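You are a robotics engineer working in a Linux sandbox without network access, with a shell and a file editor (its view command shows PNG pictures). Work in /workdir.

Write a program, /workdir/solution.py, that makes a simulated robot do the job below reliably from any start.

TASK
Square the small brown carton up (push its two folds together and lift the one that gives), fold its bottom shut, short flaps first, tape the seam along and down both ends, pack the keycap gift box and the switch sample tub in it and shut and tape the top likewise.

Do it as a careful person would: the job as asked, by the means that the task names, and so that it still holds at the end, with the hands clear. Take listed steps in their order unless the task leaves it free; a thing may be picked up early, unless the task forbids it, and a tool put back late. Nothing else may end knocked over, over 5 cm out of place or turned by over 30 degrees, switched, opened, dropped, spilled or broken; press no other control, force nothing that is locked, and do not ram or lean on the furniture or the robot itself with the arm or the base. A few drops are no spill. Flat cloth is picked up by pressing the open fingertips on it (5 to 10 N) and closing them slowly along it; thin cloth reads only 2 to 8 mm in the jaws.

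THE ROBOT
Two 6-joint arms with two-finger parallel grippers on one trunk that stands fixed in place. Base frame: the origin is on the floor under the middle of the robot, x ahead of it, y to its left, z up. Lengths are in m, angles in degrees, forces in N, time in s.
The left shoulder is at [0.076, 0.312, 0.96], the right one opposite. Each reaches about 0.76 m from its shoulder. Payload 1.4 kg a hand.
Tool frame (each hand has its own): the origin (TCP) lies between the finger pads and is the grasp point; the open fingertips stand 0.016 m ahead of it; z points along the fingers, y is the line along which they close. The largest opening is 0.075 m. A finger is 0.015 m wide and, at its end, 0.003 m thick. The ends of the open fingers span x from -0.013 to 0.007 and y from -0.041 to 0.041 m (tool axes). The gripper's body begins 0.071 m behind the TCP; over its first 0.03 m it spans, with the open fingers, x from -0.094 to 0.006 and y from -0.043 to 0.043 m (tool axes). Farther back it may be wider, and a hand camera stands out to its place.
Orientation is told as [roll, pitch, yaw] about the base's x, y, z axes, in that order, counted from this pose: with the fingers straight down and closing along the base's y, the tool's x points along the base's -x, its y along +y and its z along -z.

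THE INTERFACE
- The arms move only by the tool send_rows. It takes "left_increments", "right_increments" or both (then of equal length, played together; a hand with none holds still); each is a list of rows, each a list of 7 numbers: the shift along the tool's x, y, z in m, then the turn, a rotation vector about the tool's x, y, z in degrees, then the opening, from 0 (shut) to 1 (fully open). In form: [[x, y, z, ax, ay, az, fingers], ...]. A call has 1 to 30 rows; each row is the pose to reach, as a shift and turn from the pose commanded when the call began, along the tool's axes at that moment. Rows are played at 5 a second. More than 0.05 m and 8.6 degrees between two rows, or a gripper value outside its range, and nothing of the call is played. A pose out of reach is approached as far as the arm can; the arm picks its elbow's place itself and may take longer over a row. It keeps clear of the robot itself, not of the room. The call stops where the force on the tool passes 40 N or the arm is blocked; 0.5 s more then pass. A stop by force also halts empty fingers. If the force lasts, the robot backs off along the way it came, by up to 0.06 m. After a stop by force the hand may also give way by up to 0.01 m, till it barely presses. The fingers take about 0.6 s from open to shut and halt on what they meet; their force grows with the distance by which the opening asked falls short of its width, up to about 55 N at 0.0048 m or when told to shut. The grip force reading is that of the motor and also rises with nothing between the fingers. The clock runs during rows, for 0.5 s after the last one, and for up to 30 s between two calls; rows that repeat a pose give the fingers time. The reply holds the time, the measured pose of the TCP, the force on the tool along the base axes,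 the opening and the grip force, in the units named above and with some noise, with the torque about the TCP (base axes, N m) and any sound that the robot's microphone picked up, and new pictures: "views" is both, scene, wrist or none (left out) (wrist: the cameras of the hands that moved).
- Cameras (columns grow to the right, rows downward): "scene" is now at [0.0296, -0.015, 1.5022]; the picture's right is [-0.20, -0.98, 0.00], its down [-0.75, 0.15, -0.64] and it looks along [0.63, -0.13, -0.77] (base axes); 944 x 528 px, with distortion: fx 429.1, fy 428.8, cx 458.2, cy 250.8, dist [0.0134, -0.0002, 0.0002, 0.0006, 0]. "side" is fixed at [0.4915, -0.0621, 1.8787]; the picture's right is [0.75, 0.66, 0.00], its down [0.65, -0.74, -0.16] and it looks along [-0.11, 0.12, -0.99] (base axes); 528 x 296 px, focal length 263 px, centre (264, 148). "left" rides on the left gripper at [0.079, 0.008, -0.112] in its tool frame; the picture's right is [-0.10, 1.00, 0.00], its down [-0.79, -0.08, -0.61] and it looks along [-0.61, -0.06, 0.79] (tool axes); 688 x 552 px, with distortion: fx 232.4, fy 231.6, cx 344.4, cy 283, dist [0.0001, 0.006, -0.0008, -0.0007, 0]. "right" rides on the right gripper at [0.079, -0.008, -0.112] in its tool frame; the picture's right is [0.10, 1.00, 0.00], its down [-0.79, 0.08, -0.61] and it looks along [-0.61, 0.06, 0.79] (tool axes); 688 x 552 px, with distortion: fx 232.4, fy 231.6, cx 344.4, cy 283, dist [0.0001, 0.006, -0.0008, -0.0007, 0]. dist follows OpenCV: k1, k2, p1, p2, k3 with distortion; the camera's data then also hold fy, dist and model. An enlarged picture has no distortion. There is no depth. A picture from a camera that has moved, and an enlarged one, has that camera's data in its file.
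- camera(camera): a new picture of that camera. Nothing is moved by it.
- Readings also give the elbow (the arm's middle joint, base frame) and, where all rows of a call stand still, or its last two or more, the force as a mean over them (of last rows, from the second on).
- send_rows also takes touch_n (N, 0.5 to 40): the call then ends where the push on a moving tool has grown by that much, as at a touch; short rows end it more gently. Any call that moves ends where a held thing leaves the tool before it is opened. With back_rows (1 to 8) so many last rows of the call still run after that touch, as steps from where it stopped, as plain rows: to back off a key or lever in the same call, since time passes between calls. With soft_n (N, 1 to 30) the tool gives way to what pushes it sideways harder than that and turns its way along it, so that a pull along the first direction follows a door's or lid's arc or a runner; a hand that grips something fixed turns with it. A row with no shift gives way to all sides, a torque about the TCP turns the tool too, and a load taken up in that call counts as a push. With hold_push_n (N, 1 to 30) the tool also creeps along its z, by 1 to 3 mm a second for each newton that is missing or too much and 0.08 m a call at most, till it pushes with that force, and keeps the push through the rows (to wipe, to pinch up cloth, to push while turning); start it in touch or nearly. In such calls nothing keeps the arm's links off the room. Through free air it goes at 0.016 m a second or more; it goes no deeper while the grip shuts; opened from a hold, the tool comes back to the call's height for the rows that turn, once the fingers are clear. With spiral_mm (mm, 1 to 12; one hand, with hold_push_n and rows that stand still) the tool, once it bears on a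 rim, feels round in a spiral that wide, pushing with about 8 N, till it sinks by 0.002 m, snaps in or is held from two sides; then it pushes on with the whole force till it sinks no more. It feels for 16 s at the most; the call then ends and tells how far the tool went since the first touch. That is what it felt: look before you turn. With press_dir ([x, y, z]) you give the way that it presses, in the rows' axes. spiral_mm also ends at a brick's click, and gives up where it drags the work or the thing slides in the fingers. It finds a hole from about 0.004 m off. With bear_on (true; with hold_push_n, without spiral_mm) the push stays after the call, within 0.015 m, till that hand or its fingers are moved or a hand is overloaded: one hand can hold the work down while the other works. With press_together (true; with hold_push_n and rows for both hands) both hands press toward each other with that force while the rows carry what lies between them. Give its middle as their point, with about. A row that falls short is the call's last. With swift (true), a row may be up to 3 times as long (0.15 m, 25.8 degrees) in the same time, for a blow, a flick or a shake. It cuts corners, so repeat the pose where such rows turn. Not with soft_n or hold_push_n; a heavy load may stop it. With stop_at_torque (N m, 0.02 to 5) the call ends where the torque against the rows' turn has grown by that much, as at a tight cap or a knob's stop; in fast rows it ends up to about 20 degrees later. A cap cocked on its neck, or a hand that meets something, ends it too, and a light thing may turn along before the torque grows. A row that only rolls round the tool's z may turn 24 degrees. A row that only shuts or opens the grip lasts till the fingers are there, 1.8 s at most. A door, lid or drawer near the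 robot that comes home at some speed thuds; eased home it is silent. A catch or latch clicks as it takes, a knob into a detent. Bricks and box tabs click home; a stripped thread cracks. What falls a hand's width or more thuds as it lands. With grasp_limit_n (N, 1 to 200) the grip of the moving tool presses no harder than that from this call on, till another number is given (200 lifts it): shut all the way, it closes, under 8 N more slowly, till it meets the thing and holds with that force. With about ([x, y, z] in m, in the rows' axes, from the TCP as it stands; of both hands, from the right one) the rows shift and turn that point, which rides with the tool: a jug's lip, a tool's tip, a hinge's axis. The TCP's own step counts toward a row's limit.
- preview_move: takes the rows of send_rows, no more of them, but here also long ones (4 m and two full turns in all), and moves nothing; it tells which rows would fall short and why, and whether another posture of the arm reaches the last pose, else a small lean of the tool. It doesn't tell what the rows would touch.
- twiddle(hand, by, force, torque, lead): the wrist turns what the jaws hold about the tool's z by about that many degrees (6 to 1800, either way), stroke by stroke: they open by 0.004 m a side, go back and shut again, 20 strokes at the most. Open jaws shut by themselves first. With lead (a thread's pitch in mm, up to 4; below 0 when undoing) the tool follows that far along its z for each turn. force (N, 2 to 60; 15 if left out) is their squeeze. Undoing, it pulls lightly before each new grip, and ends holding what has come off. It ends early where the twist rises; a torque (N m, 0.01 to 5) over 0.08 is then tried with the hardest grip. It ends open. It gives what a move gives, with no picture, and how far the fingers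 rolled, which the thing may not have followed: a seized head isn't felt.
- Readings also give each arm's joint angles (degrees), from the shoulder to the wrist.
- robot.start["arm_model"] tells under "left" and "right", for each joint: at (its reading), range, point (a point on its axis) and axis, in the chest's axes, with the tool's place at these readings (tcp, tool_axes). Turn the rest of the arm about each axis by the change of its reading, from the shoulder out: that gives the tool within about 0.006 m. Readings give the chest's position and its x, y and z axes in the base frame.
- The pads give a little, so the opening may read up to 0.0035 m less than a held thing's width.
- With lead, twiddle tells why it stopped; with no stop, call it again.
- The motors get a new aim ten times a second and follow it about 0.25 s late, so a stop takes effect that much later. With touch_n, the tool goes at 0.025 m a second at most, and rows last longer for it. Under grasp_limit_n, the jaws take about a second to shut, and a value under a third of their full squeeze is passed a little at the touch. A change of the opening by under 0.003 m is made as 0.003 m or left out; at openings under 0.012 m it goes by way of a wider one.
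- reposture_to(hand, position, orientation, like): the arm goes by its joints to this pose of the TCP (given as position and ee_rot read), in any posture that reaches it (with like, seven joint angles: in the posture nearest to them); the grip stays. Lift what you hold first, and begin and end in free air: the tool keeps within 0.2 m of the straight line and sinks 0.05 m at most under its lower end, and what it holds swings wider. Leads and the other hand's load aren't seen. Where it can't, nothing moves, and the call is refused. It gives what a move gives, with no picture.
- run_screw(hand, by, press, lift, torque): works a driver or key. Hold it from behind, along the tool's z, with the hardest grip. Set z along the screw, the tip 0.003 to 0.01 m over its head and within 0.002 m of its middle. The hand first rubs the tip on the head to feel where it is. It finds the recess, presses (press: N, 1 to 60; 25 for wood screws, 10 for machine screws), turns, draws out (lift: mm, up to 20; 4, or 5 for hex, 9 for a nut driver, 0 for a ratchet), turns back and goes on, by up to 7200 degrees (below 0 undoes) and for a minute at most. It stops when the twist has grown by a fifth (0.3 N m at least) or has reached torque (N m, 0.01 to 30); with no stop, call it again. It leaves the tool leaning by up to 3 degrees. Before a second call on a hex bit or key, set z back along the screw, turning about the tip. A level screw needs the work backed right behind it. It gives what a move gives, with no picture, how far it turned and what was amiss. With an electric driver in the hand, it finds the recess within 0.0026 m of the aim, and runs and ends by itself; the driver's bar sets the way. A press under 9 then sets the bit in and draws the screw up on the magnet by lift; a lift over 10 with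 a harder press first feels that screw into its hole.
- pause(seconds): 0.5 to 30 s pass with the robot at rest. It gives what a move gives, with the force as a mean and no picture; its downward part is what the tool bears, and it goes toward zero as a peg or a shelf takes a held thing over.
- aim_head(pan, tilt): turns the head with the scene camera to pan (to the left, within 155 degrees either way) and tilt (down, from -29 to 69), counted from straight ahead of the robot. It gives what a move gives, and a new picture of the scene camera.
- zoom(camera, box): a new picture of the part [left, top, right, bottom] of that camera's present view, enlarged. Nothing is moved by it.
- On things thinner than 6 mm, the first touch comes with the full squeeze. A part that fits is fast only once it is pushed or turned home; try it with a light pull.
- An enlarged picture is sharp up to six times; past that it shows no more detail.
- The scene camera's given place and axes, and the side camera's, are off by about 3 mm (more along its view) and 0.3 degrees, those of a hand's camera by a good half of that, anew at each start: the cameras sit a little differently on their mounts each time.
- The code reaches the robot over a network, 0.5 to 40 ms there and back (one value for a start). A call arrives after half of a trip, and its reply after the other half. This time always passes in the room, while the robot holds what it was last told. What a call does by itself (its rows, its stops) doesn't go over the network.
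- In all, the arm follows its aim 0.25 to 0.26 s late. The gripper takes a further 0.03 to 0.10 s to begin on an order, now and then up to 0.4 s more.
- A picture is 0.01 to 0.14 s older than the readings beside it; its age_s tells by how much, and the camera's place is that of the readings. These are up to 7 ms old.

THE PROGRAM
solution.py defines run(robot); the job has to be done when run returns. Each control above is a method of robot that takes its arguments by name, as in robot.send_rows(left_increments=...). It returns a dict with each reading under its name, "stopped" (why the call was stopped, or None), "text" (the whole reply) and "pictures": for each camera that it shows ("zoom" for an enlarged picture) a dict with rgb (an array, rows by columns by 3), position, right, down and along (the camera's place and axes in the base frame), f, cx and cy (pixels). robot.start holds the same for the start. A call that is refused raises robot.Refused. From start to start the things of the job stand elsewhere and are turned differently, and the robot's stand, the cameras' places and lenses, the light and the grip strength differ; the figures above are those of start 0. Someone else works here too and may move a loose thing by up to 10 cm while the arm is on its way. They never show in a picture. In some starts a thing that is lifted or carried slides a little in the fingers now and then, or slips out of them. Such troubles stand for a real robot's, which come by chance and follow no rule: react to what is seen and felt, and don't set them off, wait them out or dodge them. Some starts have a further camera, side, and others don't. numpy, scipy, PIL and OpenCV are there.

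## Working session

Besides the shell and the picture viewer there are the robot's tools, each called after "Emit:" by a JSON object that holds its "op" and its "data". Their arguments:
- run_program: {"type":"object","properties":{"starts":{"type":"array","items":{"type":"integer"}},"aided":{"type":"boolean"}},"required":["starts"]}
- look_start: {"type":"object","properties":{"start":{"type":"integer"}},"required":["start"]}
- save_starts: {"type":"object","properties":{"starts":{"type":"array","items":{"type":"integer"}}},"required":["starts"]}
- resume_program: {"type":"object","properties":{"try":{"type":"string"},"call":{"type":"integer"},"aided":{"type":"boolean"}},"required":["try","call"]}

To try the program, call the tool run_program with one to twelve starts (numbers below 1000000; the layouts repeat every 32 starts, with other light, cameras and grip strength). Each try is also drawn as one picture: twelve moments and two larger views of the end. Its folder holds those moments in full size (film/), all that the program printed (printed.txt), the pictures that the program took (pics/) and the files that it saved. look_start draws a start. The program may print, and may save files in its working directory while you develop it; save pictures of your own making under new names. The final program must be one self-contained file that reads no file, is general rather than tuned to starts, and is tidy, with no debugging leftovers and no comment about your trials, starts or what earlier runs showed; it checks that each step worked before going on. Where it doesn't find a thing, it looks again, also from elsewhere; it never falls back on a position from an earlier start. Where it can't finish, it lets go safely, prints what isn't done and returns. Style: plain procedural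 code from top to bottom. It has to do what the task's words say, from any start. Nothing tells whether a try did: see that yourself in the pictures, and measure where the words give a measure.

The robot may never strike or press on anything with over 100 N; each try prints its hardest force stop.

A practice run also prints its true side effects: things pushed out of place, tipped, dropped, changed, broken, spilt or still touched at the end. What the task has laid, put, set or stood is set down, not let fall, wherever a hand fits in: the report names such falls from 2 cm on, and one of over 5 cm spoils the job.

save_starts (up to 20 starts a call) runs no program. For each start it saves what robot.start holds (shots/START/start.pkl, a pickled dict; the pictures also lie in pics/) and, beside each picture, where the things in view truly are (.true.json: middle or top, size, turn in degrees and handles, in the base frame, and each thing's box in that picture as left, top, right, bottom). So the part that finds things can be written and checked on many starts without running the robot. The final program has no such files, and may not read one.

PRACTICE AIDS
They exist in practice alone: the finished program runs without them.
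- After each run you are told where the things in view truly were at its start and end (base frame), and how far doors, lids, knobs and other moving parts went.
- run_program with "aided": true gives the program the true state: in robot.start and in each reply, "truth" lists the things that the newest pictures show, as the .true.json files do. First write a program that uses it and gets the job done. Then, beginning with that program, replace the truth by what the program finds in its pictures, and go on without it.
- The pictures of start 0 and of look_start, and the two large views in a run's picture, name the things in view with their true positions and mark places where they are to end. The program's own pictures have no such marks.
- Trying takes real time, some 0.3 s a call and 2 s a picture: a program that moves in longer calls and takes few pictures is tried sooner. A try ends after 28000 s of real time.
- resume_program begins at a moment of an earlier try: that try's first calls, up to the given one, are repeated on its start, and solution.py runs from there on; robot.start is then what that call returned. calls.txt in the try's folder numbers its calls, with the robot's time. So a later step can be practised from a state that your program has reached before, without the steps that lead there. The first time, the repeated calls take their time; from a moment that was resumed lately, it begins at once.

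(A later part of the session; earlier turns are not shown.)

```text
truly, parts that move: small brown carton back bottom flap turns from 90 (shut) to 0 (open) degrees: 0 at the start, -16.2 to 90.4 on the way, 90 at the end; small brown carton front bottom flap turns from 90 (shut) to 0 (open) degrees: 0 at the start, -3.4 to 90.4 on the way, 90 at the end; small brown carton left bottom flap turns from 90 (shut) to 0 (open) degrees: 0 at the start, 0 to 151.5 on the way, 89.7 at the end; small brown carton back wall turns from 90 (shut) to 0 (open) degrees: 178 at the start, 45 to 178 on the way, 92.6 at the end; small brown carton left wall turns from 90 (shut) to 0 (open) degrees: 2 at the start, 2 to 135 on the way, 87.4 at the end; small brown carton back top flap turns from 90 (shut) to 0 (open) degrees: 0 at the start, -4.7 to 90.4 on the way, 90.3 at the end; small brown carton left top flap turns from 90 (shut) to 0 (open) degrees: 0 at the start, 0 to 154.2 on the way, 93.1 at the end; small brown carton front top flap turns from 90 (shut) to 0 (open) degrees: 0 at the start, -7 to 90.4 on the way, 90.4 at the end
The carton is packed and taped shut.

start 133: the program ran to its end; ended at 1010 s after 518 calls; force stops 0; side effects: none; picture: runs/108_start133/film.png
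truly, at the start (base frame, m): small brown carton middle [0.459, -0.102, 0.742], turned -75.0 degrees; keycap gift box middle [0.511, 0.098, 0.758], turned -6.0 degrees; small brown carton inside top [0.416, -0.114, 0.818], turned -75.0 degrees; switch sample tub middle [0.359, 0.152, 0.761], turned 39.0 degrees; folded green t-shirt middle [0.486, 0.464, 0.77], turned -89.0 degrees; folded green t-shirt middle [0.483, 0.455, 0.75], turned -91.0 degrees; small brown carton left bottom flap middle [0.368, -0.09, 0.748], turned to 0.0 degrees (shut 90.0, open 0.0); small brown carton front bottom flap middle [0.373, -0.125, 0.742], turned to 0.0 degrees (shut 90.0, open 0.0); small brown carton back bottom flap middle [0.411, -0.27, 0.751], turned to 0.0 degrees (shut 90.0, open 0.0); small brown carton left wall middle [0.45, -0.068, 0.748], turned to 2.0 degrees (shut 90.0, open 0.0); small brown carton back wall middle [0.497, -0.247, 0.751], turned to 178.0 degrees (shut 90.0, open 0.0); small brown carton left top flap middle [0.532, -0.046, 0.748], turned to 0.0 degrees (shut 90.0, open 0.0); small brown carton front top flap middle [0.545, -0.079, 0.742], turned to 0.0 degrees (shut 90.0, open 0.0); small brown carton back top flap middle [0.583, -0.224, 0.751], turned to 0.0 degrees (shut 90.0, open 0.0); green t-shirt middle [0.554, 0.8, 0.742], its own corners (two of the hem, then the upper outer ends) [[0.372, 0.665, 0.742], [0.372, 0.934, 0.745], [0.642, 1.009, 0.743], [0.642, 0.591, 0.743]], the middle of its top edge [0.715, 0.8, 0.742], 100% lying open
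truly, at the end (base frame, m): small brown carton middle [0.489, -0.047, 0.792], turned -37.0 degrees; keycap gift box middle [0.47, -0.074, 0.765], turned -33.0 degrees; small brown carton inside top [0.443, -0.108, 0.748], turned -37.0 degrees; switch sample tub middle [0.434, -0.135, 0.765], turned 1.0 degrees; folded green t-shirt middle [0.486, 0.464, 0.77], turned -89.0 degrees; folded green t-shirt middle [0.483, 0.455, 0.75], turned -91.0 degrees; small brown carton back wall middle [0.401, -0.173, 0.792], turned to 92.5 degrees (shut 90.0, open 0.0); small brown carton back top flap middle [0.424, -0.143, 0.843], turned to 90.3 degrees (shut 90.0, open 0.0); small brown carton right top flap middle [0.503, -0.156, 0.838], turned to 91.6 degrees (shut 90.0, open 0.0); small brown carton right wall middle [0.534, -0.178, 0.792], turned to 87.5 degrees (shut 90.0, open 0.0); small brown carton left top flap middle [0.388, -0.064, 0.838], turned to 92.4 degrees (shut 90.0, open 0.0); small brown carton back bottom flap middle [0.424, -0.143, 0.742], turned to 90.0 degrees (shut 90.0, open 0.0); teal tape gun middle [0.569, -0.559, 0.769], turned 2.0 degrees; small brown carton front top flap middle [0.466, -0.078, 0.843], turned to 90.4 degrees (shut 90.0, open 0.0); small brown carton left wall middle [0.356, -0.042, 0.792], turned to 87.5 degrees (shut 90.0, open 0.0)
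truly, parts that move: small brown carton left bottom flap turns from 90 (shut) to 0 (open) degrees: 0 at the start, 0 to 152.6 on the way, 89.7 at the end; small brown carton front bottom flap turns from 90 (shut) to 0 (open) degrees: 0 at the start, -0.7 to 90.4 on the way, 90 at the end; small brown carton back bottom flap turns from 90 (shut) to 0 (open) degrees: 0 at the start, -11.9 to 90.4 on the way, 90 at the end; small brown carton left wall turns from 90 (shut) to 0 (open) degrees: 2 at the start, 2 to 135 on the way, 87.5 at the end; small brown carton back wall turns from 90 (shut) to 0 (open) degrees: 178 at the start, 45 to 178 on the way, 92.5 at the end; small brown carton left top flap turns from 90 (shut) to 0 (open) degrees: 0 at the start, 0 to 153 on the way, 92.4 at the end; small brown carton front top flap turns from 90 (shut) to 0 (open) degrees: 0 at the start, -8.7 to 90.4 on the way, 90.4 at the end; small brown carton back top flap turns from 90 (shut) to 0 (open) degrees: 0 at the start, -4.6 to 90.4 on the way, 90.3 at the end
The carton is packed and taped shut.

start 134: the program ran to its end; ended at 1102 s after 558 calls; force stops 0; side effects: none; picture: runs/108_start134/film.png
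truly, at the start (base frame, m): small brown carton middle [0.492, -0.089, 0.742], turned -73.0 degrees; keycap gift box middle [0.525, 0.163, 0.758], turned -159.0 degrees; small brown carton inside top [0.45, -0.102, 0.818], turned -73.0 degrees; switch sample tub middle [0.67, 0.019, 0.761], turned 27.0 degrees; small brown carton left bottom flap middle [0.401, -0.08, 0.748], turned to 0.0 degrees (shut 90.0, open 0.0); small brown carton front bottom flap middle [0.407, -0.115, 0.742], turned to 0.0 degrees (shut 90.0, open 0.0); small brown carton left wall middle [0.482, -0.056, 0.748], turned to 2.0 degrees (shut 90.0, open 0.0); small brown carton back bottom flap middle [0.451, -0.259, 0.751], turned to 0.0 degrees (shut 90.0, open 0.0); small brown carton back wall middle [0.536, -0.233, 0.751], turned to 178.0 degrees (shut 90.0, open 0.0); folded green t-shirt middle [0.536, 0.414, 0.77], turned -89.0 degrees; small brown carton left top flap middle [0.564, -0.031, 0.748], turned to 0.0 degrees (shut 90.0, open 0.0); folded green t-shirt middle [0.533, 0.405, 0.75], turned -91.0 degrees; small brown carton front top flap middle [0.578, -0.064, 0.742], turned to 0.0 degrees (shut 90.0, open 0.0); small brown carton back top flap middle [0.621, -0.207, 0.751], turned to 0.0 degrees (shut 90.0, open 0.0)
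truly, at the end (base frame, m): small brown carton middle [0.536, -0.049, 0.792], turned -38.0 degrees; keycap gift box middle [0.519, -0.076, 0.765], turned 144.0 degrees; small brown carton inside top [0.49, -0.11, 0.748], turned -38.0 degrees; switch sample tub middle [0.478, -0.13, 0.765], turned -42.0 degrees
truly, parts that move: small brown carton left bottom flap turns from 90 (shut) to 0 (open) degrees: 0 at the start, -0.6 to 154 on the way, 89.7 at the end; small brown carton front bottom flap turns from 90 (shut) to 0 (open) degrees: 0 at the start, -1.4 to 90.4 on the way, 90 at the end; small brown carton left wall turns from 90 (shut) to 0 (open) degrees: 2 at the start, 2 to 135 on the way, 87.4 at the end; small brown carton back bottom flap turns from 90 (shut) to 0 (open) degrees: 0 at the start, -11.3 to 90.4 on the way, 90 at the end; small brown carton back wall turns from 90 (shut) to 0 (open) degrees: 178 at the start, 45 to 178 on the way, 92.6 at the end; small brown carton left top flap turns from 90 (shut) to 0 (open) degrees: 0 at the start, -1 to 152.4 on the way, 91.9 at the end; small brown carton front top flap turns from 90 (shut) to 0 (open) degrees: 0 at the start, -7.8 to 90.4 on the way, 90.3 at the end; small brown carton back top flap turns from 90 (shut) to 0 (open) degrees: 0 at the start, -2.5 to 90.4 on the way, 90.3 at the end
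While squaring the carton up: the fold did not give.
The carton is packed and taped shut.

start 135: the program ran to its end; ended at 1033 s after 531 calls; force stops 0; side effects: none; picture: runs/108_start135/film.png
truly, at the start (base frame, m): small brown carton middle [0.534, -0.09, 0.742], turned -104.0 degrees; keycap gift box middle [0.633, 0.107, 0.758], turned 120.0 degrees; small brown carton inside top [0.491, -0.079, 0.818], turned -104.0 degrees; switch sample tub middle [0.523, 0.134, 0.761], turned -35.0 degrees; small brown carton back bottom flap middle [0.411, -0.213, 0.751], turned to 0.0 degrees (shut 90.0, open 0.0); folded green t-shirt middle [0.536, 0.514, 0.77], turned -89.0 degrees; folded green t-shirt middle [0.533, 0.505, 0.75], turned -91.0 degrees; small brown carton front bottom flap middle [0.448, -0.068, 0.742], turned to 0.0 degrees (shut 90.0, open 0.0); small brown carton back wall middle [0.497, -0.235, 0.751], turned to 178.0 degrees (shut 90.0, open 0.0); small brown carton left bottom flap middle [0.46, -0.035, 0.748], turned to 0.0 degrees (shut 90.0, open 0.0); small brown carton left wall middle [0.543, -0.056, 0.748], turned to 2.0 degrees (shut 90.0, open 0.0); small brown carton back top flap middle [0.583, -0.257, 0.751], turned to 0.0 degrees (shut 90.0, open 0.0); small brown carton front top flap middle [0.62, -0.111, 0.742], turned to 0.0 degrees (shut 90.0, open 0.0); small brown carton left top flap middle [0.625, -0.076, 0.748], turned to 0.0 degrees (shut 90.0, open 0.0)
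truly, at the end (base frame, m): small brown carton middle [0.527, -0.047, 0.792], turned -37.0 degrees; keycap gift box middle [0.506, -0.075, 0.765], turned 145.0 degrees; small brown carton inside top [0.48, -0.108, 0.748], turned -37.0 degrees; switch sample tub middle [0.465, -0.128, 0.765], turned -71.0 degrees; folded green t-shirt middle [0.536, 0.514, 0.77], turned -89.0 degrees; folded green t-shirt middle [0.533, 0.505, 0.75], turned -91.0 degrees; small brown carton back wall middle [0.439, -0.173, 0.792], turned to 92.6 degrees (shut 90.0, open 0.0); small brown carton back top flap middle [0.462, -0.143, 0.843], turned to 90.3 degrees (shut 90.0, open 0.0); small brown carton right top flap middle [0.54, -0.156, 0.838], turned to 91.5 degrees (shut 90.0, open 0.0); small brown carton left top flap middle [0.425, -0.064, 0.838], turned to 92.4 degrees (shut 90.0, open 0.0); small brown carton back bottom flap middle [0.462, -0.143, 0.742], turned to 90.0 degrees (shut 90.0, open 0.0); small brown carton right wall middle [0.571, -0.178, 0.792], turned to 87.4 degrees (shut 90.0, open 0.0); small brown carton front top flap middle [0.504, -0.078, 0.843], turned to 90.4 degrees (shut 90.0, open 0.0)
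truly, parts that move: small brown carton back bottom flap turns from 90 (shut) to 0 (open) degrees: 0 at the start, -11.1 to 90.4 on the way, 90 at the end; small brown carton front bottom flap turns from 90 (shut) to 0 (open) degrees: 0 at the start, -1.6 to 90.4 on the way, 90 at the end; small brown carton back wall turns from 90 (shut) to 0 (open) degrees: 178 at the start, 45 to 178 on the way, 92.6 at the end; small brown carton left bottom flap turns from 90 (shut) to 0 (open) degrees: 0 at the start, 0 to 153.2 on the way, 89.7 at the end; small brown carton left wall turns from 90 (shut) to 0 (open) degrees: 2 at the start, 2 to 135 on the way, 87.4 at the end; small brown carton back top flap turns from 90 (shut) to 0 (open) degrees: 0 at the start, -1.9 to 90.4 on the way, 90.3 at the end; small brown carton front top flap turns from 90 (shut) to 0 (open) degrees: 0 at the start, -8.3 to 90.4 on the way, 90.4 at the end; small brown carton left top flap turns from 90 (shut) to 0 (open) degrees: 0 at the start, 0 to 153.1 on the way, 92.4 at the end
The carton is packed and taped shut.

start 136: the program ran to its end; ended at 1013 s after 531 calls; force stops 0; side effects: none; picture: runs/108_start136/film.png
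truly, at the start (base frame, m): small brown carton middle [0.505, -0.125, 0.742], turned -90.0 degrees; keycap gift box middle [0.595, 0.153, 0.758], turned 46.0 degrees; small brown carton inside top [0.46, -0.125, 0.818], turned -90.0 degrees; switch sample tub middle [0.469, 0.149, 0.761], turned -117.0 degrees; folded green t-shirt middle [0.486, 0.464, 0.77], turned -89.0 degrees; folded green t-shirt middle [0.483, 0.455, 0.75], turned -91.0 degrees; small brown carton front bottom flap middle [0.416, -0.125, 0.742], turned to 0.0 degrees (shut 90.0, open 0.0); small brown carton left bottom flap middle [0.42, -0.09, 0.748], turned to 0.0 degrees (shut 90.0, open 0.0); small brown carton back bottom flap middle [0.416, -0.275, 0.751], turned to 0.0 degrees (shut 90.0, open 0.0); small brown carton left wall middle [0.505, -0.09, 0.748], turned to 2.0 degrees (shut 90.0, open 0.0); small brown carton back wall middle [0.505, -0.275, 0.751], turned to 178.0 degrees (shut 90.0, open 0.0); small brown carton left top flap middle [0.59, -0.09, 0.748], turned to 0.0 degrees (shut 90.0, open 0.0); small brown carton front top flap middle [0.594, -0.125, 0.742], turned to 0.0 degrees (shut 90.0, open 0.0); green t-shirt middle [0.554, 0.8, 0.742], its own corners (two of the hem, then the upper outer ends) [[0.372, 0.665, 0.742], [0.372, 0.934, 0.745], [0.642, 1.009, 0.743], [0.642, 0.591, 0.743]], the middle of its top edge [0.715, 0.8, 0.742], 100% lying open; small brown carton back top flap middle [0.594, -0.275, 0.751], turned to 0.0 degrees (shut 90.0, open 0.0)
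truly, at the end (base frame, m): small brown carton middle [0.489, -0.042, 0.792], turned -38.0 degrees; keycap gift box middle [0.469, -0.069, 0.765], turned -34.0 degrees; small brown carton inside top [0.442, -0.103, 0.748], turned -38.0 degrees; switch sample tub middle [0.428, -0.124, 0.765], turned -155.0 degrees; folded green t-shirt middle [0.486, 0.464, 0.77], turned -89.0 degrees; folded green t-shirt middle [0.483, 0.455, 0.75], turned -91.0 degrees; small brown carton back wall middle [0.4, -0.168, 0.792], turned to 92.5 degrees (shut 90.0, open 0.0); small brown carton back top flap middle [0.423, -0.138, 0.843], turned to 90.3 degrees (shut 90.0, open 0.0); small brown carton right top flap middle [0.502, -0.151, 0.838], turned to 91.7 degrees (shut 90.0, open 0.0); teal tape gun middle [0.54, -0.54, 0.769], turned 10.0 degrees; small brown carton right wall middle [0.533, -0.173, 0.792], turned to 87.5 degrees (shut 90.0, open 0.0); small brown carton left top flap middle [0.387, -0.059, 0.837], turned to 92.6 degrees (shut 90.0, open 0.0); small brown carton back bottom flap middle [0.423, -0.138, 0.742], turned to 90.0 degrees (shut 90.0, open 0.0); small brown carton front top flap middle [0.465, -0.073, 0.843], turned to 90.4 degrees (shut 90.0, open 0.0); small brown carton left wall middle [0.356, -0.037, 0.792], turned to 87.5 degrees (shut 90.0, open 0.0)
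truly, parts that move: small brown carton front bottom flap turns from 90 (shut) to 0 (open) degrees: 0 at the start, -2.1 to 90.4 on the way, 90 at the end; small brown carton left bottom flap turns from 90 (shut) to 0 (open) degrees: 0 at the start, -0.6 to 152.4 on the way, 89.7 at the end; small brown carton back bottom flap turns from 90 (shut) to 0 (open) degrees: 0 at the start, -11.8 to 90.4 on the way, 90 at the end; small brown carton left wall turns from 90 (shut) to 0 (open) degrees: 2 at the start, 2 to 135 on the way, 87.5 at the end; small brown carton back wall turns from 90 (shut) to 0 (open) degrees: 178 at the start, 45 to 178 on the way, 92.5 at the end; small brown carton left top flap turns from 90 (shut) to 0 (open) degrees: 0 at the start, -0.2 to 153.5 on the way, 92.6 at the end; small brown carton front top flap turns from 90 (shut) to 0 (open) degrees: 0 at the start, -8.6 to 90.4 on the way, 90.4 at the end; small brown carton back top flap turns from 90 (shut) to 0 (open) degrees: 0 at the start, -3.5 to 90.4 on the way, 90.3 at the end
The carton is packed and taped shut.

start 137: the program ran to its end; ended at 1029 s after 532 calls; force stops 0; side effects: none; picture: runs/108_start137/film.png
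truly, at the start (base frame, m): small brown carton middle [0.486, -0.128, 0.742], turned -98.0 degrees; keycap gift box middle [0.455, 0.164, 0.758], turned -170.0 degrees; small brown carton inside top [0.442, -0.122, 0.818], turned -98.0 degrees; switch sample tub middle [0.575, 0.036, 0.761], turned 82.0 degrees; folded green t-shirt middle [0.486, 0.464, 0.77], turned -89.0 degrees; folded green t-shirt middle [0.483, 0.455, 0.75], turned -91.0 degrees; small brown carton back bottom flap middle [0.378, -0.265, 0.751], turned to 0.0 degrees (shut 90.0, open 0.0); small brown carton front bottom flap middle [0.398, -0.116, 0.742], turned to 0.0 degrees (shut 90.0, open 0.0); small brown carton left bottom flap middle [0.407, -0.082, 0.748], turned to 0.0 degrees (shut 90.0, open 0.0); small brown carton back wall middle [0.466, -0.277, 0.751], turned to 178.0 degrees (shut 90.0, open 0.0); small brown carton left wall middle [0.491, -0.094, 0.748], turned to 2.0 degrees (shut 90.0, open 0.0); small brown carton back top flap middle [0.553, -0.289, 0.751], turned to 0.0 degrees (shut 90.0, open 0.0); small brown carton front top flap middle [0.574, -0.141, 0.742], turned to 0.0 degrees (shut 90.0, open 0.0); small brown carton left top flap middle [0.575, -0.105, 0.748], turned to 0.0 degrees (shut 90.0, open 0.0); green t-shirt middle [0.554, 0.8, 0.742], its own corners (two of the hem, then the upper outer ends) [[0.372, 0.665, 0.742], [0.372, 0.934, 0.745], [0.642, 1.009, 0.743], [0.642, 0.591, 0.743]], the middle of its top edge [0.715, 0.8, 0.742], 100% lying open
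truly, at the end (base frame, m): small brown carton middle [0.492, -0.049, 0.792], turned -38.0 degrees; keycap gift box middle [0.473, -0.076, 0.765], turned 143.0 degrees; small brown carton inside top [0.445, -0.109, 0.748], turned -38.0 degrees; switch sample tub middle [0.434, -0.133, 0.765], turned 90.0 degrees; folded green t-shirt middle [0.486, 0.464, 0.77], turned -89.0 degrees; folded green t-shirt middle [0.483, 0.455, 0.75], turned -91.0 degrees; small brown carton back wall middle [0.403, -0.174, 0.792], turned to 92.6 degrees (shut 90.0, open 0.0); small brown carton back top flap middle [0.426, -0.144, 0.843], turned to 90.3 degrees (shut 90.0, open 0.0); small brown carton right top flap middle [0.505, -0.158, 0.838], turned to 91.8 degrees (shut 90.0, open 0.0); teal tape gun middle [0.55, -0.554, 0.769], turned 14.0 degrees; small brown carton right wall middle [0.536, -0.18, 0.792], turned to 87.4 degrees (shut 90.0, open 0.0); small brown carton left top flap middle [0.39, -0.065, 0.837], turned to 92.6 degrees (shut 90.0, open 0.0); small brown carton back bottom flap middle [0.426, -0.144, 0.742], turned to 90.0 degrees (shut 90.0, open 0.0); small brown carton front top flap middle [0.469, -0.079, 0.843], turned to 90.4 degrees (shut 90.0, open 0.0); small brown carton left wall middle [0.359, -0.043, 0.792], turned to 87.4 degrees (shut 90.0, open 0.0)
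truly, parts that move: small brown carton back bottom flap turns from 90 (shut) to 0 (open) degrees: 0 at the start, -12 to 90.4 on the way, 90 at the end; small brown carton front bottom flap turns from 90 (shut) to 0 (open) degrees: 0 at the start, -1.9 to 90.4 on the way, 90 at the end; small brown carton left bottom flap turns from 90 (shut) to 0 (open) degrees: 0 at the start, -1.5 to 153.8 on the way, 89.7 at the end; small brown carton back wall turns from 90 (shut) to 0 (open) degrees: 178 at the start, 45 to 178 on the way, 92.6 at the end; small brown carton left wall turns from 90 (shut) to 0 (open) degrees: 2 at the start, 2 to 135 on the way, 87.4 at the end; small brown carton back top flap turns from 90 (shut) to 0 (open) degrees: 0 at the start, -2.6 to 90.4 on the way, 90.3 at the end; small brown carton front top flap turns from 90 (shut) to 0 (open) degrees: 0 at the start, -10.3 to 90.4 on the way, 90.4 at the end; small brown carton left top flap turns from 90 (shut) to 0 (open) degrees: 0 at the start, 0 to 153.5 on the way, 92.6 at the end
The carton is packed and taped shut.

start 138: the program ran to its end; ended at 996 s after 515 calls; force stops 0; side effects: none; picture: runs/108_start138/film.png
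truly, at the start (base frame, m): small brown carton middle [0.446, -0.005, 0.742], turned -85.0 degrees; keycap gift box middle [0.473, 0.261, 0.758], turned 171.0 degrees; small brown carton inside top [0.402, -0.009, 0.818], turned -85.0 degrees; switch sample tub middle [0.609, 0.171, 0.761], turned 23.0 degrees; teal tape gun middle [0.561, -0.42, 0.769], turned 8.0 degrees; small brown carton right bottom flap middle [0.378, -0.197, 0.744], turned to -0.0 degrees (shut 90.0, open 0.0); small brown carton right wall middle [0.463, -0.19, 0.744], turned to 2.0 degrees (shut 90.0, open 0.0); folded green t-shirt middle [0.486, 0.614, 0.77], turned -89.0 degrees; small brown carton back bottom flap middle [0.371, -0.163, 0.751], turned to 0.0 degrees (shut 90.0, open 0.0); folded green t-shirt middle [0.483, 0.605, 0.75], turned -91.0 degrees; small brown carton back wall middle [0.46, -0.155, 0.751], turned to 178.0 degrees (shut 90.0, open 0.0); small brown carton right top flap middle [0.547, -0.182, 0.744], turned to -0.0 degrees (shut 90.0, open 0.0); small brown carton back top flap middle [0.548, -0.147, 0.751], turned to 0.0 degrees (shut 90.0, open 0.0)
truly, at the end (base frame, m): small brown carton middle [0.49, -0.05, 0.792], turned -38.0 degrees; keycap gift box middle [0.471, -0.075, 0.765], turned 145.0 degrees; small brown carton inside top [0.443, -0.111, 0.748], turned -38.0 degrees; switch sample tub middle [0.432, -0.133, 0.765], turned -29.0 degrees; small brown carton back wall middle [0.401, -0.175, 0.792], turned to 92.6 degrees (shut 90.0, open 0.0); small brown carton back top flap middle [0.424, -0.145, 0.843], turned to 90.3 degrees (shut 90.0, open 0.0); folded green t-shirt middle [0.486, 0.614, 0.77], turned -89.0 degrees; teal tape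 gun middle [0.555, -0.417, 0.769], turned 8.0 degrees; small brown carton right top flap middle [0.503, -0.159, 0.838], turned to 91.1 degrees (shut 90.0, open 0.0); folded green t-shirt middle [0.483, 0.605, 0.75], turned -91.0 degrees; small brown carton right wall middle [0.533, -0.182, 0.792], turned to 87.4 degrees (shut 90.0, open 0.0); small brown carton left top flap middle [0.388, -0.066, 0.838], turned to 91.5 degrees (shut 90.0, open 0.0); small brown carton back bottom flap middle [0.424, -0.145, 0.742], turned to 90.0 degrees (shut 90.0, open 0.0); small brown carton front top flap middle [0.467, -0.08, 0.843], turned to 90.3 degrees (shut 90.0, open 0.0); small brown carton left wall middle [0.357, -0.044, 0.792], turned to 87.4 degrees (shut 90.0, open 0.0)
truly, parts that move: small brown carton right bottom flap turns from 90 (shut) to 0 (open) degrees: -0 at the start, -0 to 151.8 on the way, 89.8 at the end; small brown carton right wall turns from 90 (shut) to 0 (open) degrees: 2 at the start, 2 to 91.3 on the way, 87.4 at the end; small brown carton back bottom flap turns from 90 (shut) to 0 (open) degrees: 0 at the start, -18.7 to 90.4 on the way, 90 at the end; small brown carton back wall turns from 90 (shut) to 0 (open) degrees: 178 at the start, 45 to 178 on the way, 92.6 at the end; small brown carton right top flap turns from 90 (shut) to 0 (open) degrees: -0 at the start, -0 to 150.8 on the way, 91.1 at the end; small brown carton back top flap turns from 90 (shut) to 0 (open) degrees: 0 at the start, -3.2 to 90.4 on the way, 90.3 at the end; small brown carton left bottom flap turns from 90 (shut) to 0 (open) degrees: 0 at the start, -0.9 to 151.8 on the way, 89.7 at the end; small brown carton front bottom flap turns from 90 (shut) to 0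 (open) degrees: 0 at the start, -4.5 to 90.4 on the way, 90 at the end
The carton is packed and taped shut.

start 139: the program ran to its end; ended at 1019 s after 525 calls; force stops 0; side effects: none; picture: runs/108_start139/film.png
truly, at the start (base frame, m): small brown carton middle [0.505, -0.041, 0.742], turned -97.0 degrees; keycap gift box middle [0.583, 0.149, 0.758], turned -166.0 degrees; small brown carton inside top [0.46, -0.036, 0.818], turned -97.0 degrees; switch sample tub middle [0.447, 0.144, 0.761], turned -8.0 degrees; small brown carton back bottom flap middle [0.398, -0.179, 0.751], turned to 0.0 degrees (shut 90.0, open 0.0); small brown carton right bottom flap middle [0.397, -0.214, 0.744], turned to -0.0 degrees (shut 90.0, open 0.0); small brown carton front bottom flap middle [0.417, -0.03, 0.742], turned to 0.0 degrees (shut 90.0, open 0.0); small brown carton left bottom flap middle [0.425, 0.004, 0.748], turned to 0.0 degrees (shut 90.0, open 0.0); small brown carton back wall middle [0.486, -0.19, 0.751], turned to 178.0 degrees (shut 90.0, open 0.0); folded green t-shirt middle [0.486, 0.564, 0.77], turned -89.0 degrees; small brown carton left wall middle [0.509, -0.007, 0.748], turned to 2.0 degrees (shut 90.0, open 0.0); folded green t-shirt middle [0.483, 0.555, 0.75], turned -91.0 degrees; small brown carton back top flap middle [0.574, -0.201, 0.751], turned to 0.0 degrees (shut 90.0, open 0.0); small brown carton front top flap middle [0.593, -0.053, 0.742], turned to 0.0 degrees (shut 90.0, open 0.0); small brown carton left top flap middle [0.593, -0.017, 0.748], turned to 0.0 degrees (shut 90.0, open 0.0)
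truly, at the end (base frame, m): small brown carton middle [0.486, -0.044, 0.792], turned -39.0 degrees; keycap gift box middle [0.466, -0.072, 0.765], turned 142.0 degrees; small brown carton inside top [0.438, -0.103, 0.748], turned -39.0 degrees; switch sample tub middle [0.427, -0.129, 0.765], turned -47.0 degrees; folded green t-shirt middle [0.486, 0.564, 0.77], turned -89.0 degrees; small brown carton back wall middle [0.394, -0.167, 0.792], turned to 92.6 degrees (shut 90.0, open 0.0); small brown carton back top flap middle [0.418, -0.137, 0.843], turned to 90.3 degrees (shut 90.0, open 0.0); folded green t-shirt middle [0.483, 0.555, 0.75], turned -91.0 degrees; small brown carton right top flap middle [0.496, -0.153, 0.838], turned to 91.9 degrees (shut 90.0, open 0.0); teal tape gun middle [0.565, -0.458, 0.769], turned 2.0 degrees; small brown carton right wall middle [0.527, -0.176, 0.792], turned to 87.4 degrees (shut 90.0, open 0.0); small brown carton left top flap middle [0.384, -0.058, 0.837], turned to 92.9 degrees (shut 90.0, open 0.0); small brown carton back bottom flap middle [0.418, -0.137, 0.742], turned to 90.0 degrees (shut 90.0, open 0.0); small brown carton front top flap middle [0.462, -0.073, 0.843], turned to 90.4 degrees (shut 90.0, open 0.0); small brown carton left wall middle [0.353, -0.035, 0.792], turned to 87.4 degrees (shut 90.0, open 0.0)
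truly, parts that move: small brown carton back bottom flap turns from 90 (shut) to 0 (open) degrees: 0 at the start, -12.1 to 90.4 on the way, 90 at the end; small brown carton right bottom flap turns from 90 (shut) to 0 (open) degrees: -0 at the start, -0 to 152.4 on the way, 89.8 at the end; small brown carton front bottom flap turns from 90 (shut) to 0 (open) degrees: 0 at the start, -3.4 to 90.4 on the way, 90 at the end; small brown carton left bottom flap turns from 90 (shut) to 0 (open) degrees: 0 at the start, -0.2 to 155.6 on the way, 89.7 at the end; small brown carton back wall turns from 90 (shut) to 0 (open) degrees: 178 at the start, 45 to 178 on the way, 92.6 at the end; small brown carton left wall turns from 90 (shut) to 0 (open) degrees: 2 at the start, 2 to 135 on the way, 87.4 at the end; small brown carton back top flap turns from 90 (shut) to 0 (open) degrees: 0 at the start, -3 to 90.4 on the way, 90.3 at the end; small brown carton front top flap turns from 90 (shut) to 0 (open) degrees: 0 at the start, -9.6 to 90.4 on the way, 90.4 at the end
The carton is packed and taped shut.

start 140: the program ran to its end; ended at 219 s after 123 calls; force stops 0; side effects: none; picture: runs/108_start140/film.png
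truly, at the start (base frame, m): small brown carton middle [0.474, -0.109, 0.742], turned -98.0 degrees; keycap gift box middle [0.605, 0.106, 0.758], turned 85.0 degrees; small brown carton inside top [0.43, -0.103, 0.818], turned -98.0 degrees; switch sample tub middle [0.49, 0.088, 0.761], turned -166.0 degrees; folded green t-shirt middle [0.486, 0.414, 0.77], turned -89.0 degrees; folded green t-shirt middle [0.483, 0.405, 0.75], turned -91.0 degrees; teal tape gun middle [0.529, -0.577, 0.769], turned 1.0 degrees; small brown carton right bottom flap middle [0.365, -0.281, 0.744], turned to -0.0 degrees (shut 90.0, open 0.0); small brown carton right wall middle [0.449, -0.293, 0.744], turned to 2.0 degrees (shut 90.0, open 0.0); small brown carton back bottom flap middle [0.366, -0.246, 0.751], turned to 0.0 degrees (shut 90.0, open 0.0); small brown carton back wall middle [0.454, -0.258, 0.751], turned to 178.0 degrees (shut 90.0, open 0.0); small brown carton back top flap middle [0.542, -0.27, 0.751], turned to 0.0 degrees (shut 90.0, open 0.0)
truly, at the end (base frame, m): small brown carton middle [0.474, -0.109, 0.742], turned -98.0 degrees; keycap gift box middle [0.618, 0.115, 0.758], turned 93.0 degrees; small brown carton inside top [0.43, -0.103, 0.818], turned -98.0 degrees; switch sample tub middle [0.49, 0.088, 0.761], turned -166.0 degrees; folded green t-shirt middle [0.486, 0.414, 0.77], turned -89.0 degrees; folded green t-shirt middle [0.483, 0.405, 0.75], turned -91.0 degrees; small brown carton right bottom flap middle [0.365, -0.281, 0.744], turned to -0.0 degrees (shut 90.0, open 0.0)
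truly, parts that move: small brown carton right bottom flap turns from 90 (shut) to 0 (open) degrees: -0 at the start, -0 to -0 on the way, -0 at the end; small brown carton right wall turns from 90 (shut) to 0 (open) degrees: 2 at the start, 2 to 2 on the way, 2 at the end; small brown carton back bottom flap turns from 90 (shut) to 0 (open) degrees: 0 at the start, 0 to 0 on the way, 0 at the end; small brown carton back wall turns from 90 (shut) to 0 (open) degrees: 178 at the start, 178 to 178 on the way, 178 at the end; small brown carton back top flap turns from 90 (shut) to 0 (open) degrees: 0 at the start, 0 to 0 on the way, 0 at the end; small brown carton left bottom flap turns from 90 (shut) to 0 (open) degrees: 0 at the start, 0 to 0 on the way, 0 at the end; small brown carton front bottom flap turns from 90 (shut) to 0 (open) degrees: 0 at the start, 0 to 0 on the way, 0 at the end; small brown carton left wall turns from 90 (shut) to 0 (open) degrees: 2 at the start, 2 to 2 on the way, 2 at the end
While making room: a move was stopped (stopped in row 3 (left hand): the held thing left the tool; the commanded pose is now the measured one).
While making room: a move was stopped (stopped in row 3 (left hand): the held thing left the tool; the commanded pose is now the measured one).
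While making room: a move was stopped (stopped in row 3 (left hand): the held thing left the tool; the commanded pose is now the measured one).
While making room: a move was stopped (stopped in row 3 (left hand): the held thing left the tool; the commanded pose is now the measured one).
Not done: making room, squaring the carton up, standing the carton bottom up, folding the bottom's short flaps, turning the carton for taping, turning the tape gun, shutting and taping the bottom, tipping the carton over, standing the carton upright, packing the gift box, packing the tub, folding the top's short flaps, turning the carton for taping, shutting and taping the top, putting the tape gun back.

start 141: the program ran to its end; ended at 1050 s after 541 calls; force stops 0; side effects: none; picture: runs/108_start141/film.png
truly, at the start (base frame, m): small brown carton middle [0.442, -0.211, 0.742], turned -94.0 degrees; keycap gift box middle [0.478, 0.118, 0.758], turned 12.0 degrees; small brown carton inside top [0.397, -0.208, 0.818], turned -94.0 degrees; switch sample tub middle [0.404, 0.019, 0.761], turned -163.0 degrees; small brown carton front bottom flap middle [0.353, -0.205, 0.742], turned to 0.0 degrees (shut 90.0, open 0.0); small brown carton left bottom flap middle [0.36, -0.17, 0.748], turned to 0.0 degrees (shut 90.0, open 0.0); folded green t-shirt middle [0.436, 0.414, 0.77], turned -89.0 degrees; small brown carton back bottom flap middle [0.342, -0.354, 0.751], turned to 0.0 degrees (shut 90.0, open 0.0); folded green t-shirt middle [0.433, 0.405, 0.75], turned -91.0 degrees; small brown carton left wall middle [0.444, -0.176, 0.748], turned to 2.0 degrees (shut 90.0, open 0.0); small brown carton back wall middle [0.43, -0.361, 0.751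], turned to 178.0 degrees (shut 90.0, open 0.0); small brown carton front top flap middle [0.53, -0.218, 0.742], turned to 0.0 degrees (shut 90.0, open 0.0); small brown carton left top flap middle [0.529, -0.183, 0.748], turned to 0.0 degrees (shut 90.0, open 0.0); small brown carton back top flap middle [0.519, -0.368, 0.751], turned to 0.0 degrees (shut 90.0, open 0.0); macro pad leaflet middle [0.721, -0.3, 0.873], turned 90.0 degrees
truly, at the end (base frame, m): small brown carton middle [0.507, -0.078, 0.792], turned -45.0 degrees; keycap gift box middle [0.484, -0.101, 0.765], turned -44.0 degrees; small brown carton inside top [0.453, -0.132, 0.748], turned -45.0 degrees; switch sample tub middle [0.437, -0.153, 0.765], turned 154.0 degrees; folded green t-shirt middle [0.436, 0.414, 0.77], turned -89.0 degrees; folded green t-shirt middle [0.433, 0.405, 0.75], turned -91.0 degrees; teal tape gun middle [0.502, -0.627, 0.769], turned 11.0 degrees
truly, parts that move: small brown carton front bottom flap turns from 90 (shut) to 0 (open) degrees: 0 at the start, -2.7 to 90.4 on the way, 90 at the end; small brown carton left bottom flap turns from 90 (shut) to 0 (open) degrees: 0 at the start, -0.6 to 152.4 on the way, 89.7 at the end; small brown carton back bottom flap turns from 90 (shut) to 0 (open) degrees: 0 at the start, -11.5 to 90.4 on the way, 90 at the end; small brown carton left wall turns from 90 (shut) to 0 (open) degrees: 2 at the start, 2 to 135 on the way, 87.5 at the end; small brown carton back wall turns from 90 (shut) to 0 (open) degrees: 178 at the start, 45 to 178 on the way, 92.5 at the end; small brown carton front top flap turns from 90 (shut) to 0 (open) degrees: 0 at the start, -12.4 to 90.4 on the way, 90.4 at the end; small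 brown carton left top flap turns from 90 (shut) to 0 (open) degrees: 0 at the start, 0 to 154.1 on the way, 93 at the end; small brown carton back top flap turns from 90 (shut) to 0 (open) degrees: 0 at the start, -1.3 to 90.4 on the way, 90.3 at the end
While making room: the left hand has no hold of the tub.
The carton is packed and taped shut.
```

View /workdir/runs/108_start130/film.png

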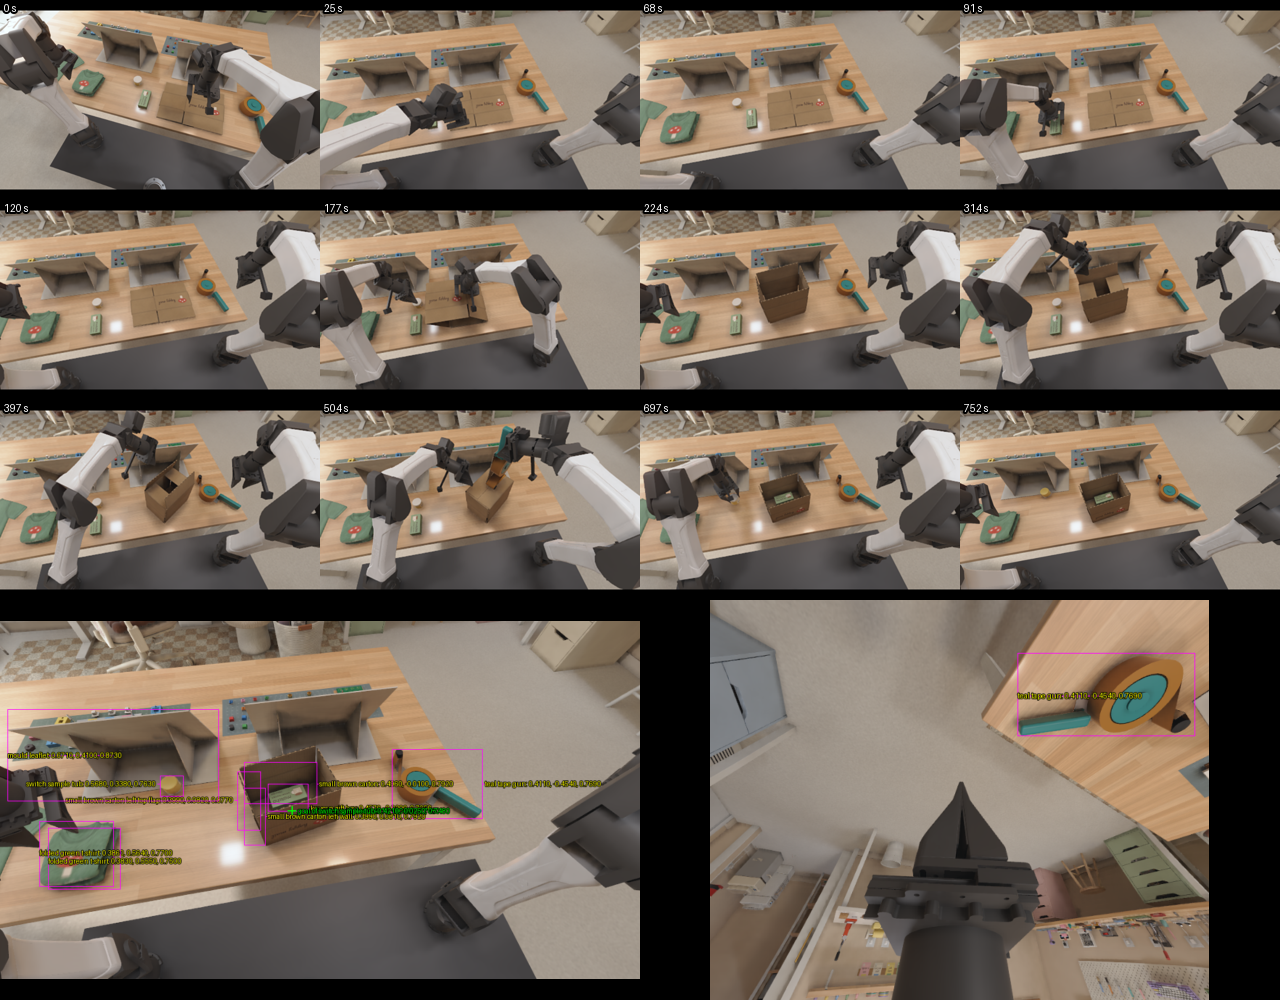

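```bash
cd /workdir; ls runs/108_start130 runs/108_start130/pics | tail -32; tail -32 runs/108_start130/calls.txt | cut -c1-200; sed -n 45,125p runs/108_start140/calls.txt | cut -c1-160 | grep -v "zoom\|camera" | head -40
```

```text
401_left.json
401_left.png
412_zoom.json
412_zoom.png
413_zoom.json
413_zoom.png
414_zoom.json
414_zoom.png
417_zoom.json
417_zoom.png
419_left.json
419_left.png
424_zoom.json
424_zoom.png
425_zoom.json
425_zoom.png
426_zoom.json
426_zoom.png
428_zoom.json
428_zoom.png
430_left.json
430_left.png
436_zoom.json
436_zoom.png
437_zoom.json
437_zoom.png
438_zoom.json
438_zoom.png
440_zoom.json
440_zoom.png
442_left.json
442_left.png
367 710.3 s zoom
368 712.5 s send_rows
369 714.4 s send_rows
370 714.4 s zoom
371 717.3 s send_rows
372 717.4 s camera
373 720.0 s pause
374 721.1 s send_rows
375 722.2 s send_rows
376 724.0 s send_rows
377 724.0 s zoom
378 725.0 s zoom
379 726.3 s zoom
380 728.4 s send_rows
381 728.4 s zoom
382 731.3 s send_rows
383 731.3 s camera
384 734.0 s pause
385 735.1 s send_rows
386 736.2 s send_rows
387 738.1 s send_rows
388 738.2 s zoom
389 739.0 s zoom
390 740.1 s zoom
391 742.2 s send_rows
392 742.2 s zoom
393 745.1 s send_rows
394 745.2 s camera
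395 747.8 s pause
396 749.0 s send_rows
397 750.1 s send_rows
398 751.8 s send_rows
46 80.9 s send_rows
47 83.0 s send_rows
48 84.4 s send_rows
49 88.9 s send_rows
50 90.0 s send_rows
51 92.0 s send_rows
52 94.6 s pause
53 98.4 s send_rows
54 99.5 s send_rows
55 100.7 s send_rows
56 101.6 s send_rows
57 102.9 s send_rows
58 104.0 s send_rows
59 105.3 s send_rows
60 108.5 s send_rows
63 113.6 s send_rows
65 115.5 s send_rows
67 119.2 s send_rows
68 121.3 s send_rows
69 123.2 s send_rows
70 126.8 s send_rows
71 128.0 s send_rows
72 129.7 s send_rows
73 132.2 s pause
74 136.1 s send_rows
75 137.2 s send_rows
76 138.4 s send_rows
77 139.3 s send_rows
78 140.4 s send_rows
79 141.6 s send_rows
80 142.8 s send_rows
81 145.9 s send_rows
84 151.2 s send_rows
86 152.8 s send_rows
88 156.4 s send_rows
89 158.4 s send_rows
90 159.8 s send_rows
91 163.4 s send_rows
92 164.6 s send_rows
93 166.2 s send_rows
```

```bash
cd /workdir; ls runs/108_start140/pics | grep png | tr '\n' ' '; cat dev/mont.py | head -20; cat runs/108_start140/printed.txt | head -3
```

```text
000_left.png 000_right.png 000_scene.png 000_side.png 003_scene.png 004_zoom.png 007_left.png 009_left.png 011_left.png 014_left.png 016_left.png 019_left.png 021_left.png 023_left.png 028_right.png 030_right.png 033_right.png 035_right.png 037_right.png 040_right.png 042_right.png 044_right.png 047_zoom.png 048_zoom.png 049_zoom.png 052_left.png 054_left.png 075_zoom.png 076_zoom.png 078_left.png 081_left.png 101_zoom.png 102_zoom.png 104_left.png 106_left.png 125_zoom.png 126_zoom.png 129_left.png 131_left.png import sys,glob,os
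from PIL import Image, ImageDraw
# usage: mont.py run|last cols width pattern...
run=sys.argv[1]
d=sorted(glob.glob('/workdir/runs/*'),key=lambda s:int(os.path.basename(s).split('_')[0]))
n=run.split('_'); d=d[-1] if run=='last' else [x for x in d if int(os.path.basename(x).split('_')[0])==int(n[0]) and (len(n)==1 or x.endswith('start'+n[1]))][0]
cols=int(sys.argv[2]); w=int(sys.argv[3]); fs=[]
for p in sys.argv[4:]:
    fs+=sorted(glob.glob(d+'/'+(p if '/' in p else 'pics/'+p+'*.png')))
ims=[Image.open(f).convert('RGB') for f in fs]
ims=[i.resize((w,int(i.height*w/i.width)),Image.LANCZOS) for i in ims]
rows=[ims[i:i+cols] for i in range(0,len(ims),cols)]
W=Image.new('RGB',(w*cols,sum(max(i.height for i in r) for r in rows))); y=0; k=0
for r in rows:
    for j,i in enumerate(r):
        D=ImageDraw.Draw(i); D.rectangle([0,0,90,12],fill=(0,0,0)); D.text((2,0),os.path.basename(fs[k])[:-4],fill=(255,255,0)); k+=1
        W.paste(i,(j*w,y))
    y+=max(i.height for i in r)
W.save('/workdir/tmp/m.jpg',quality=88); print(d,len(fs),W.size)
While making room: a move was stopped (stopped in row 3 (left hand): the held thing left the tool; the commanded pose is now the measured one).
While making room: a move was stopped (stopped in row 3 (left hand): the held thing left the tool; the commanded pose is now the measured one).
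While making room: a move was stopped (stopped in row 3 (left hand): the held thing left the tool; the commanded pose is now the measured one).
```

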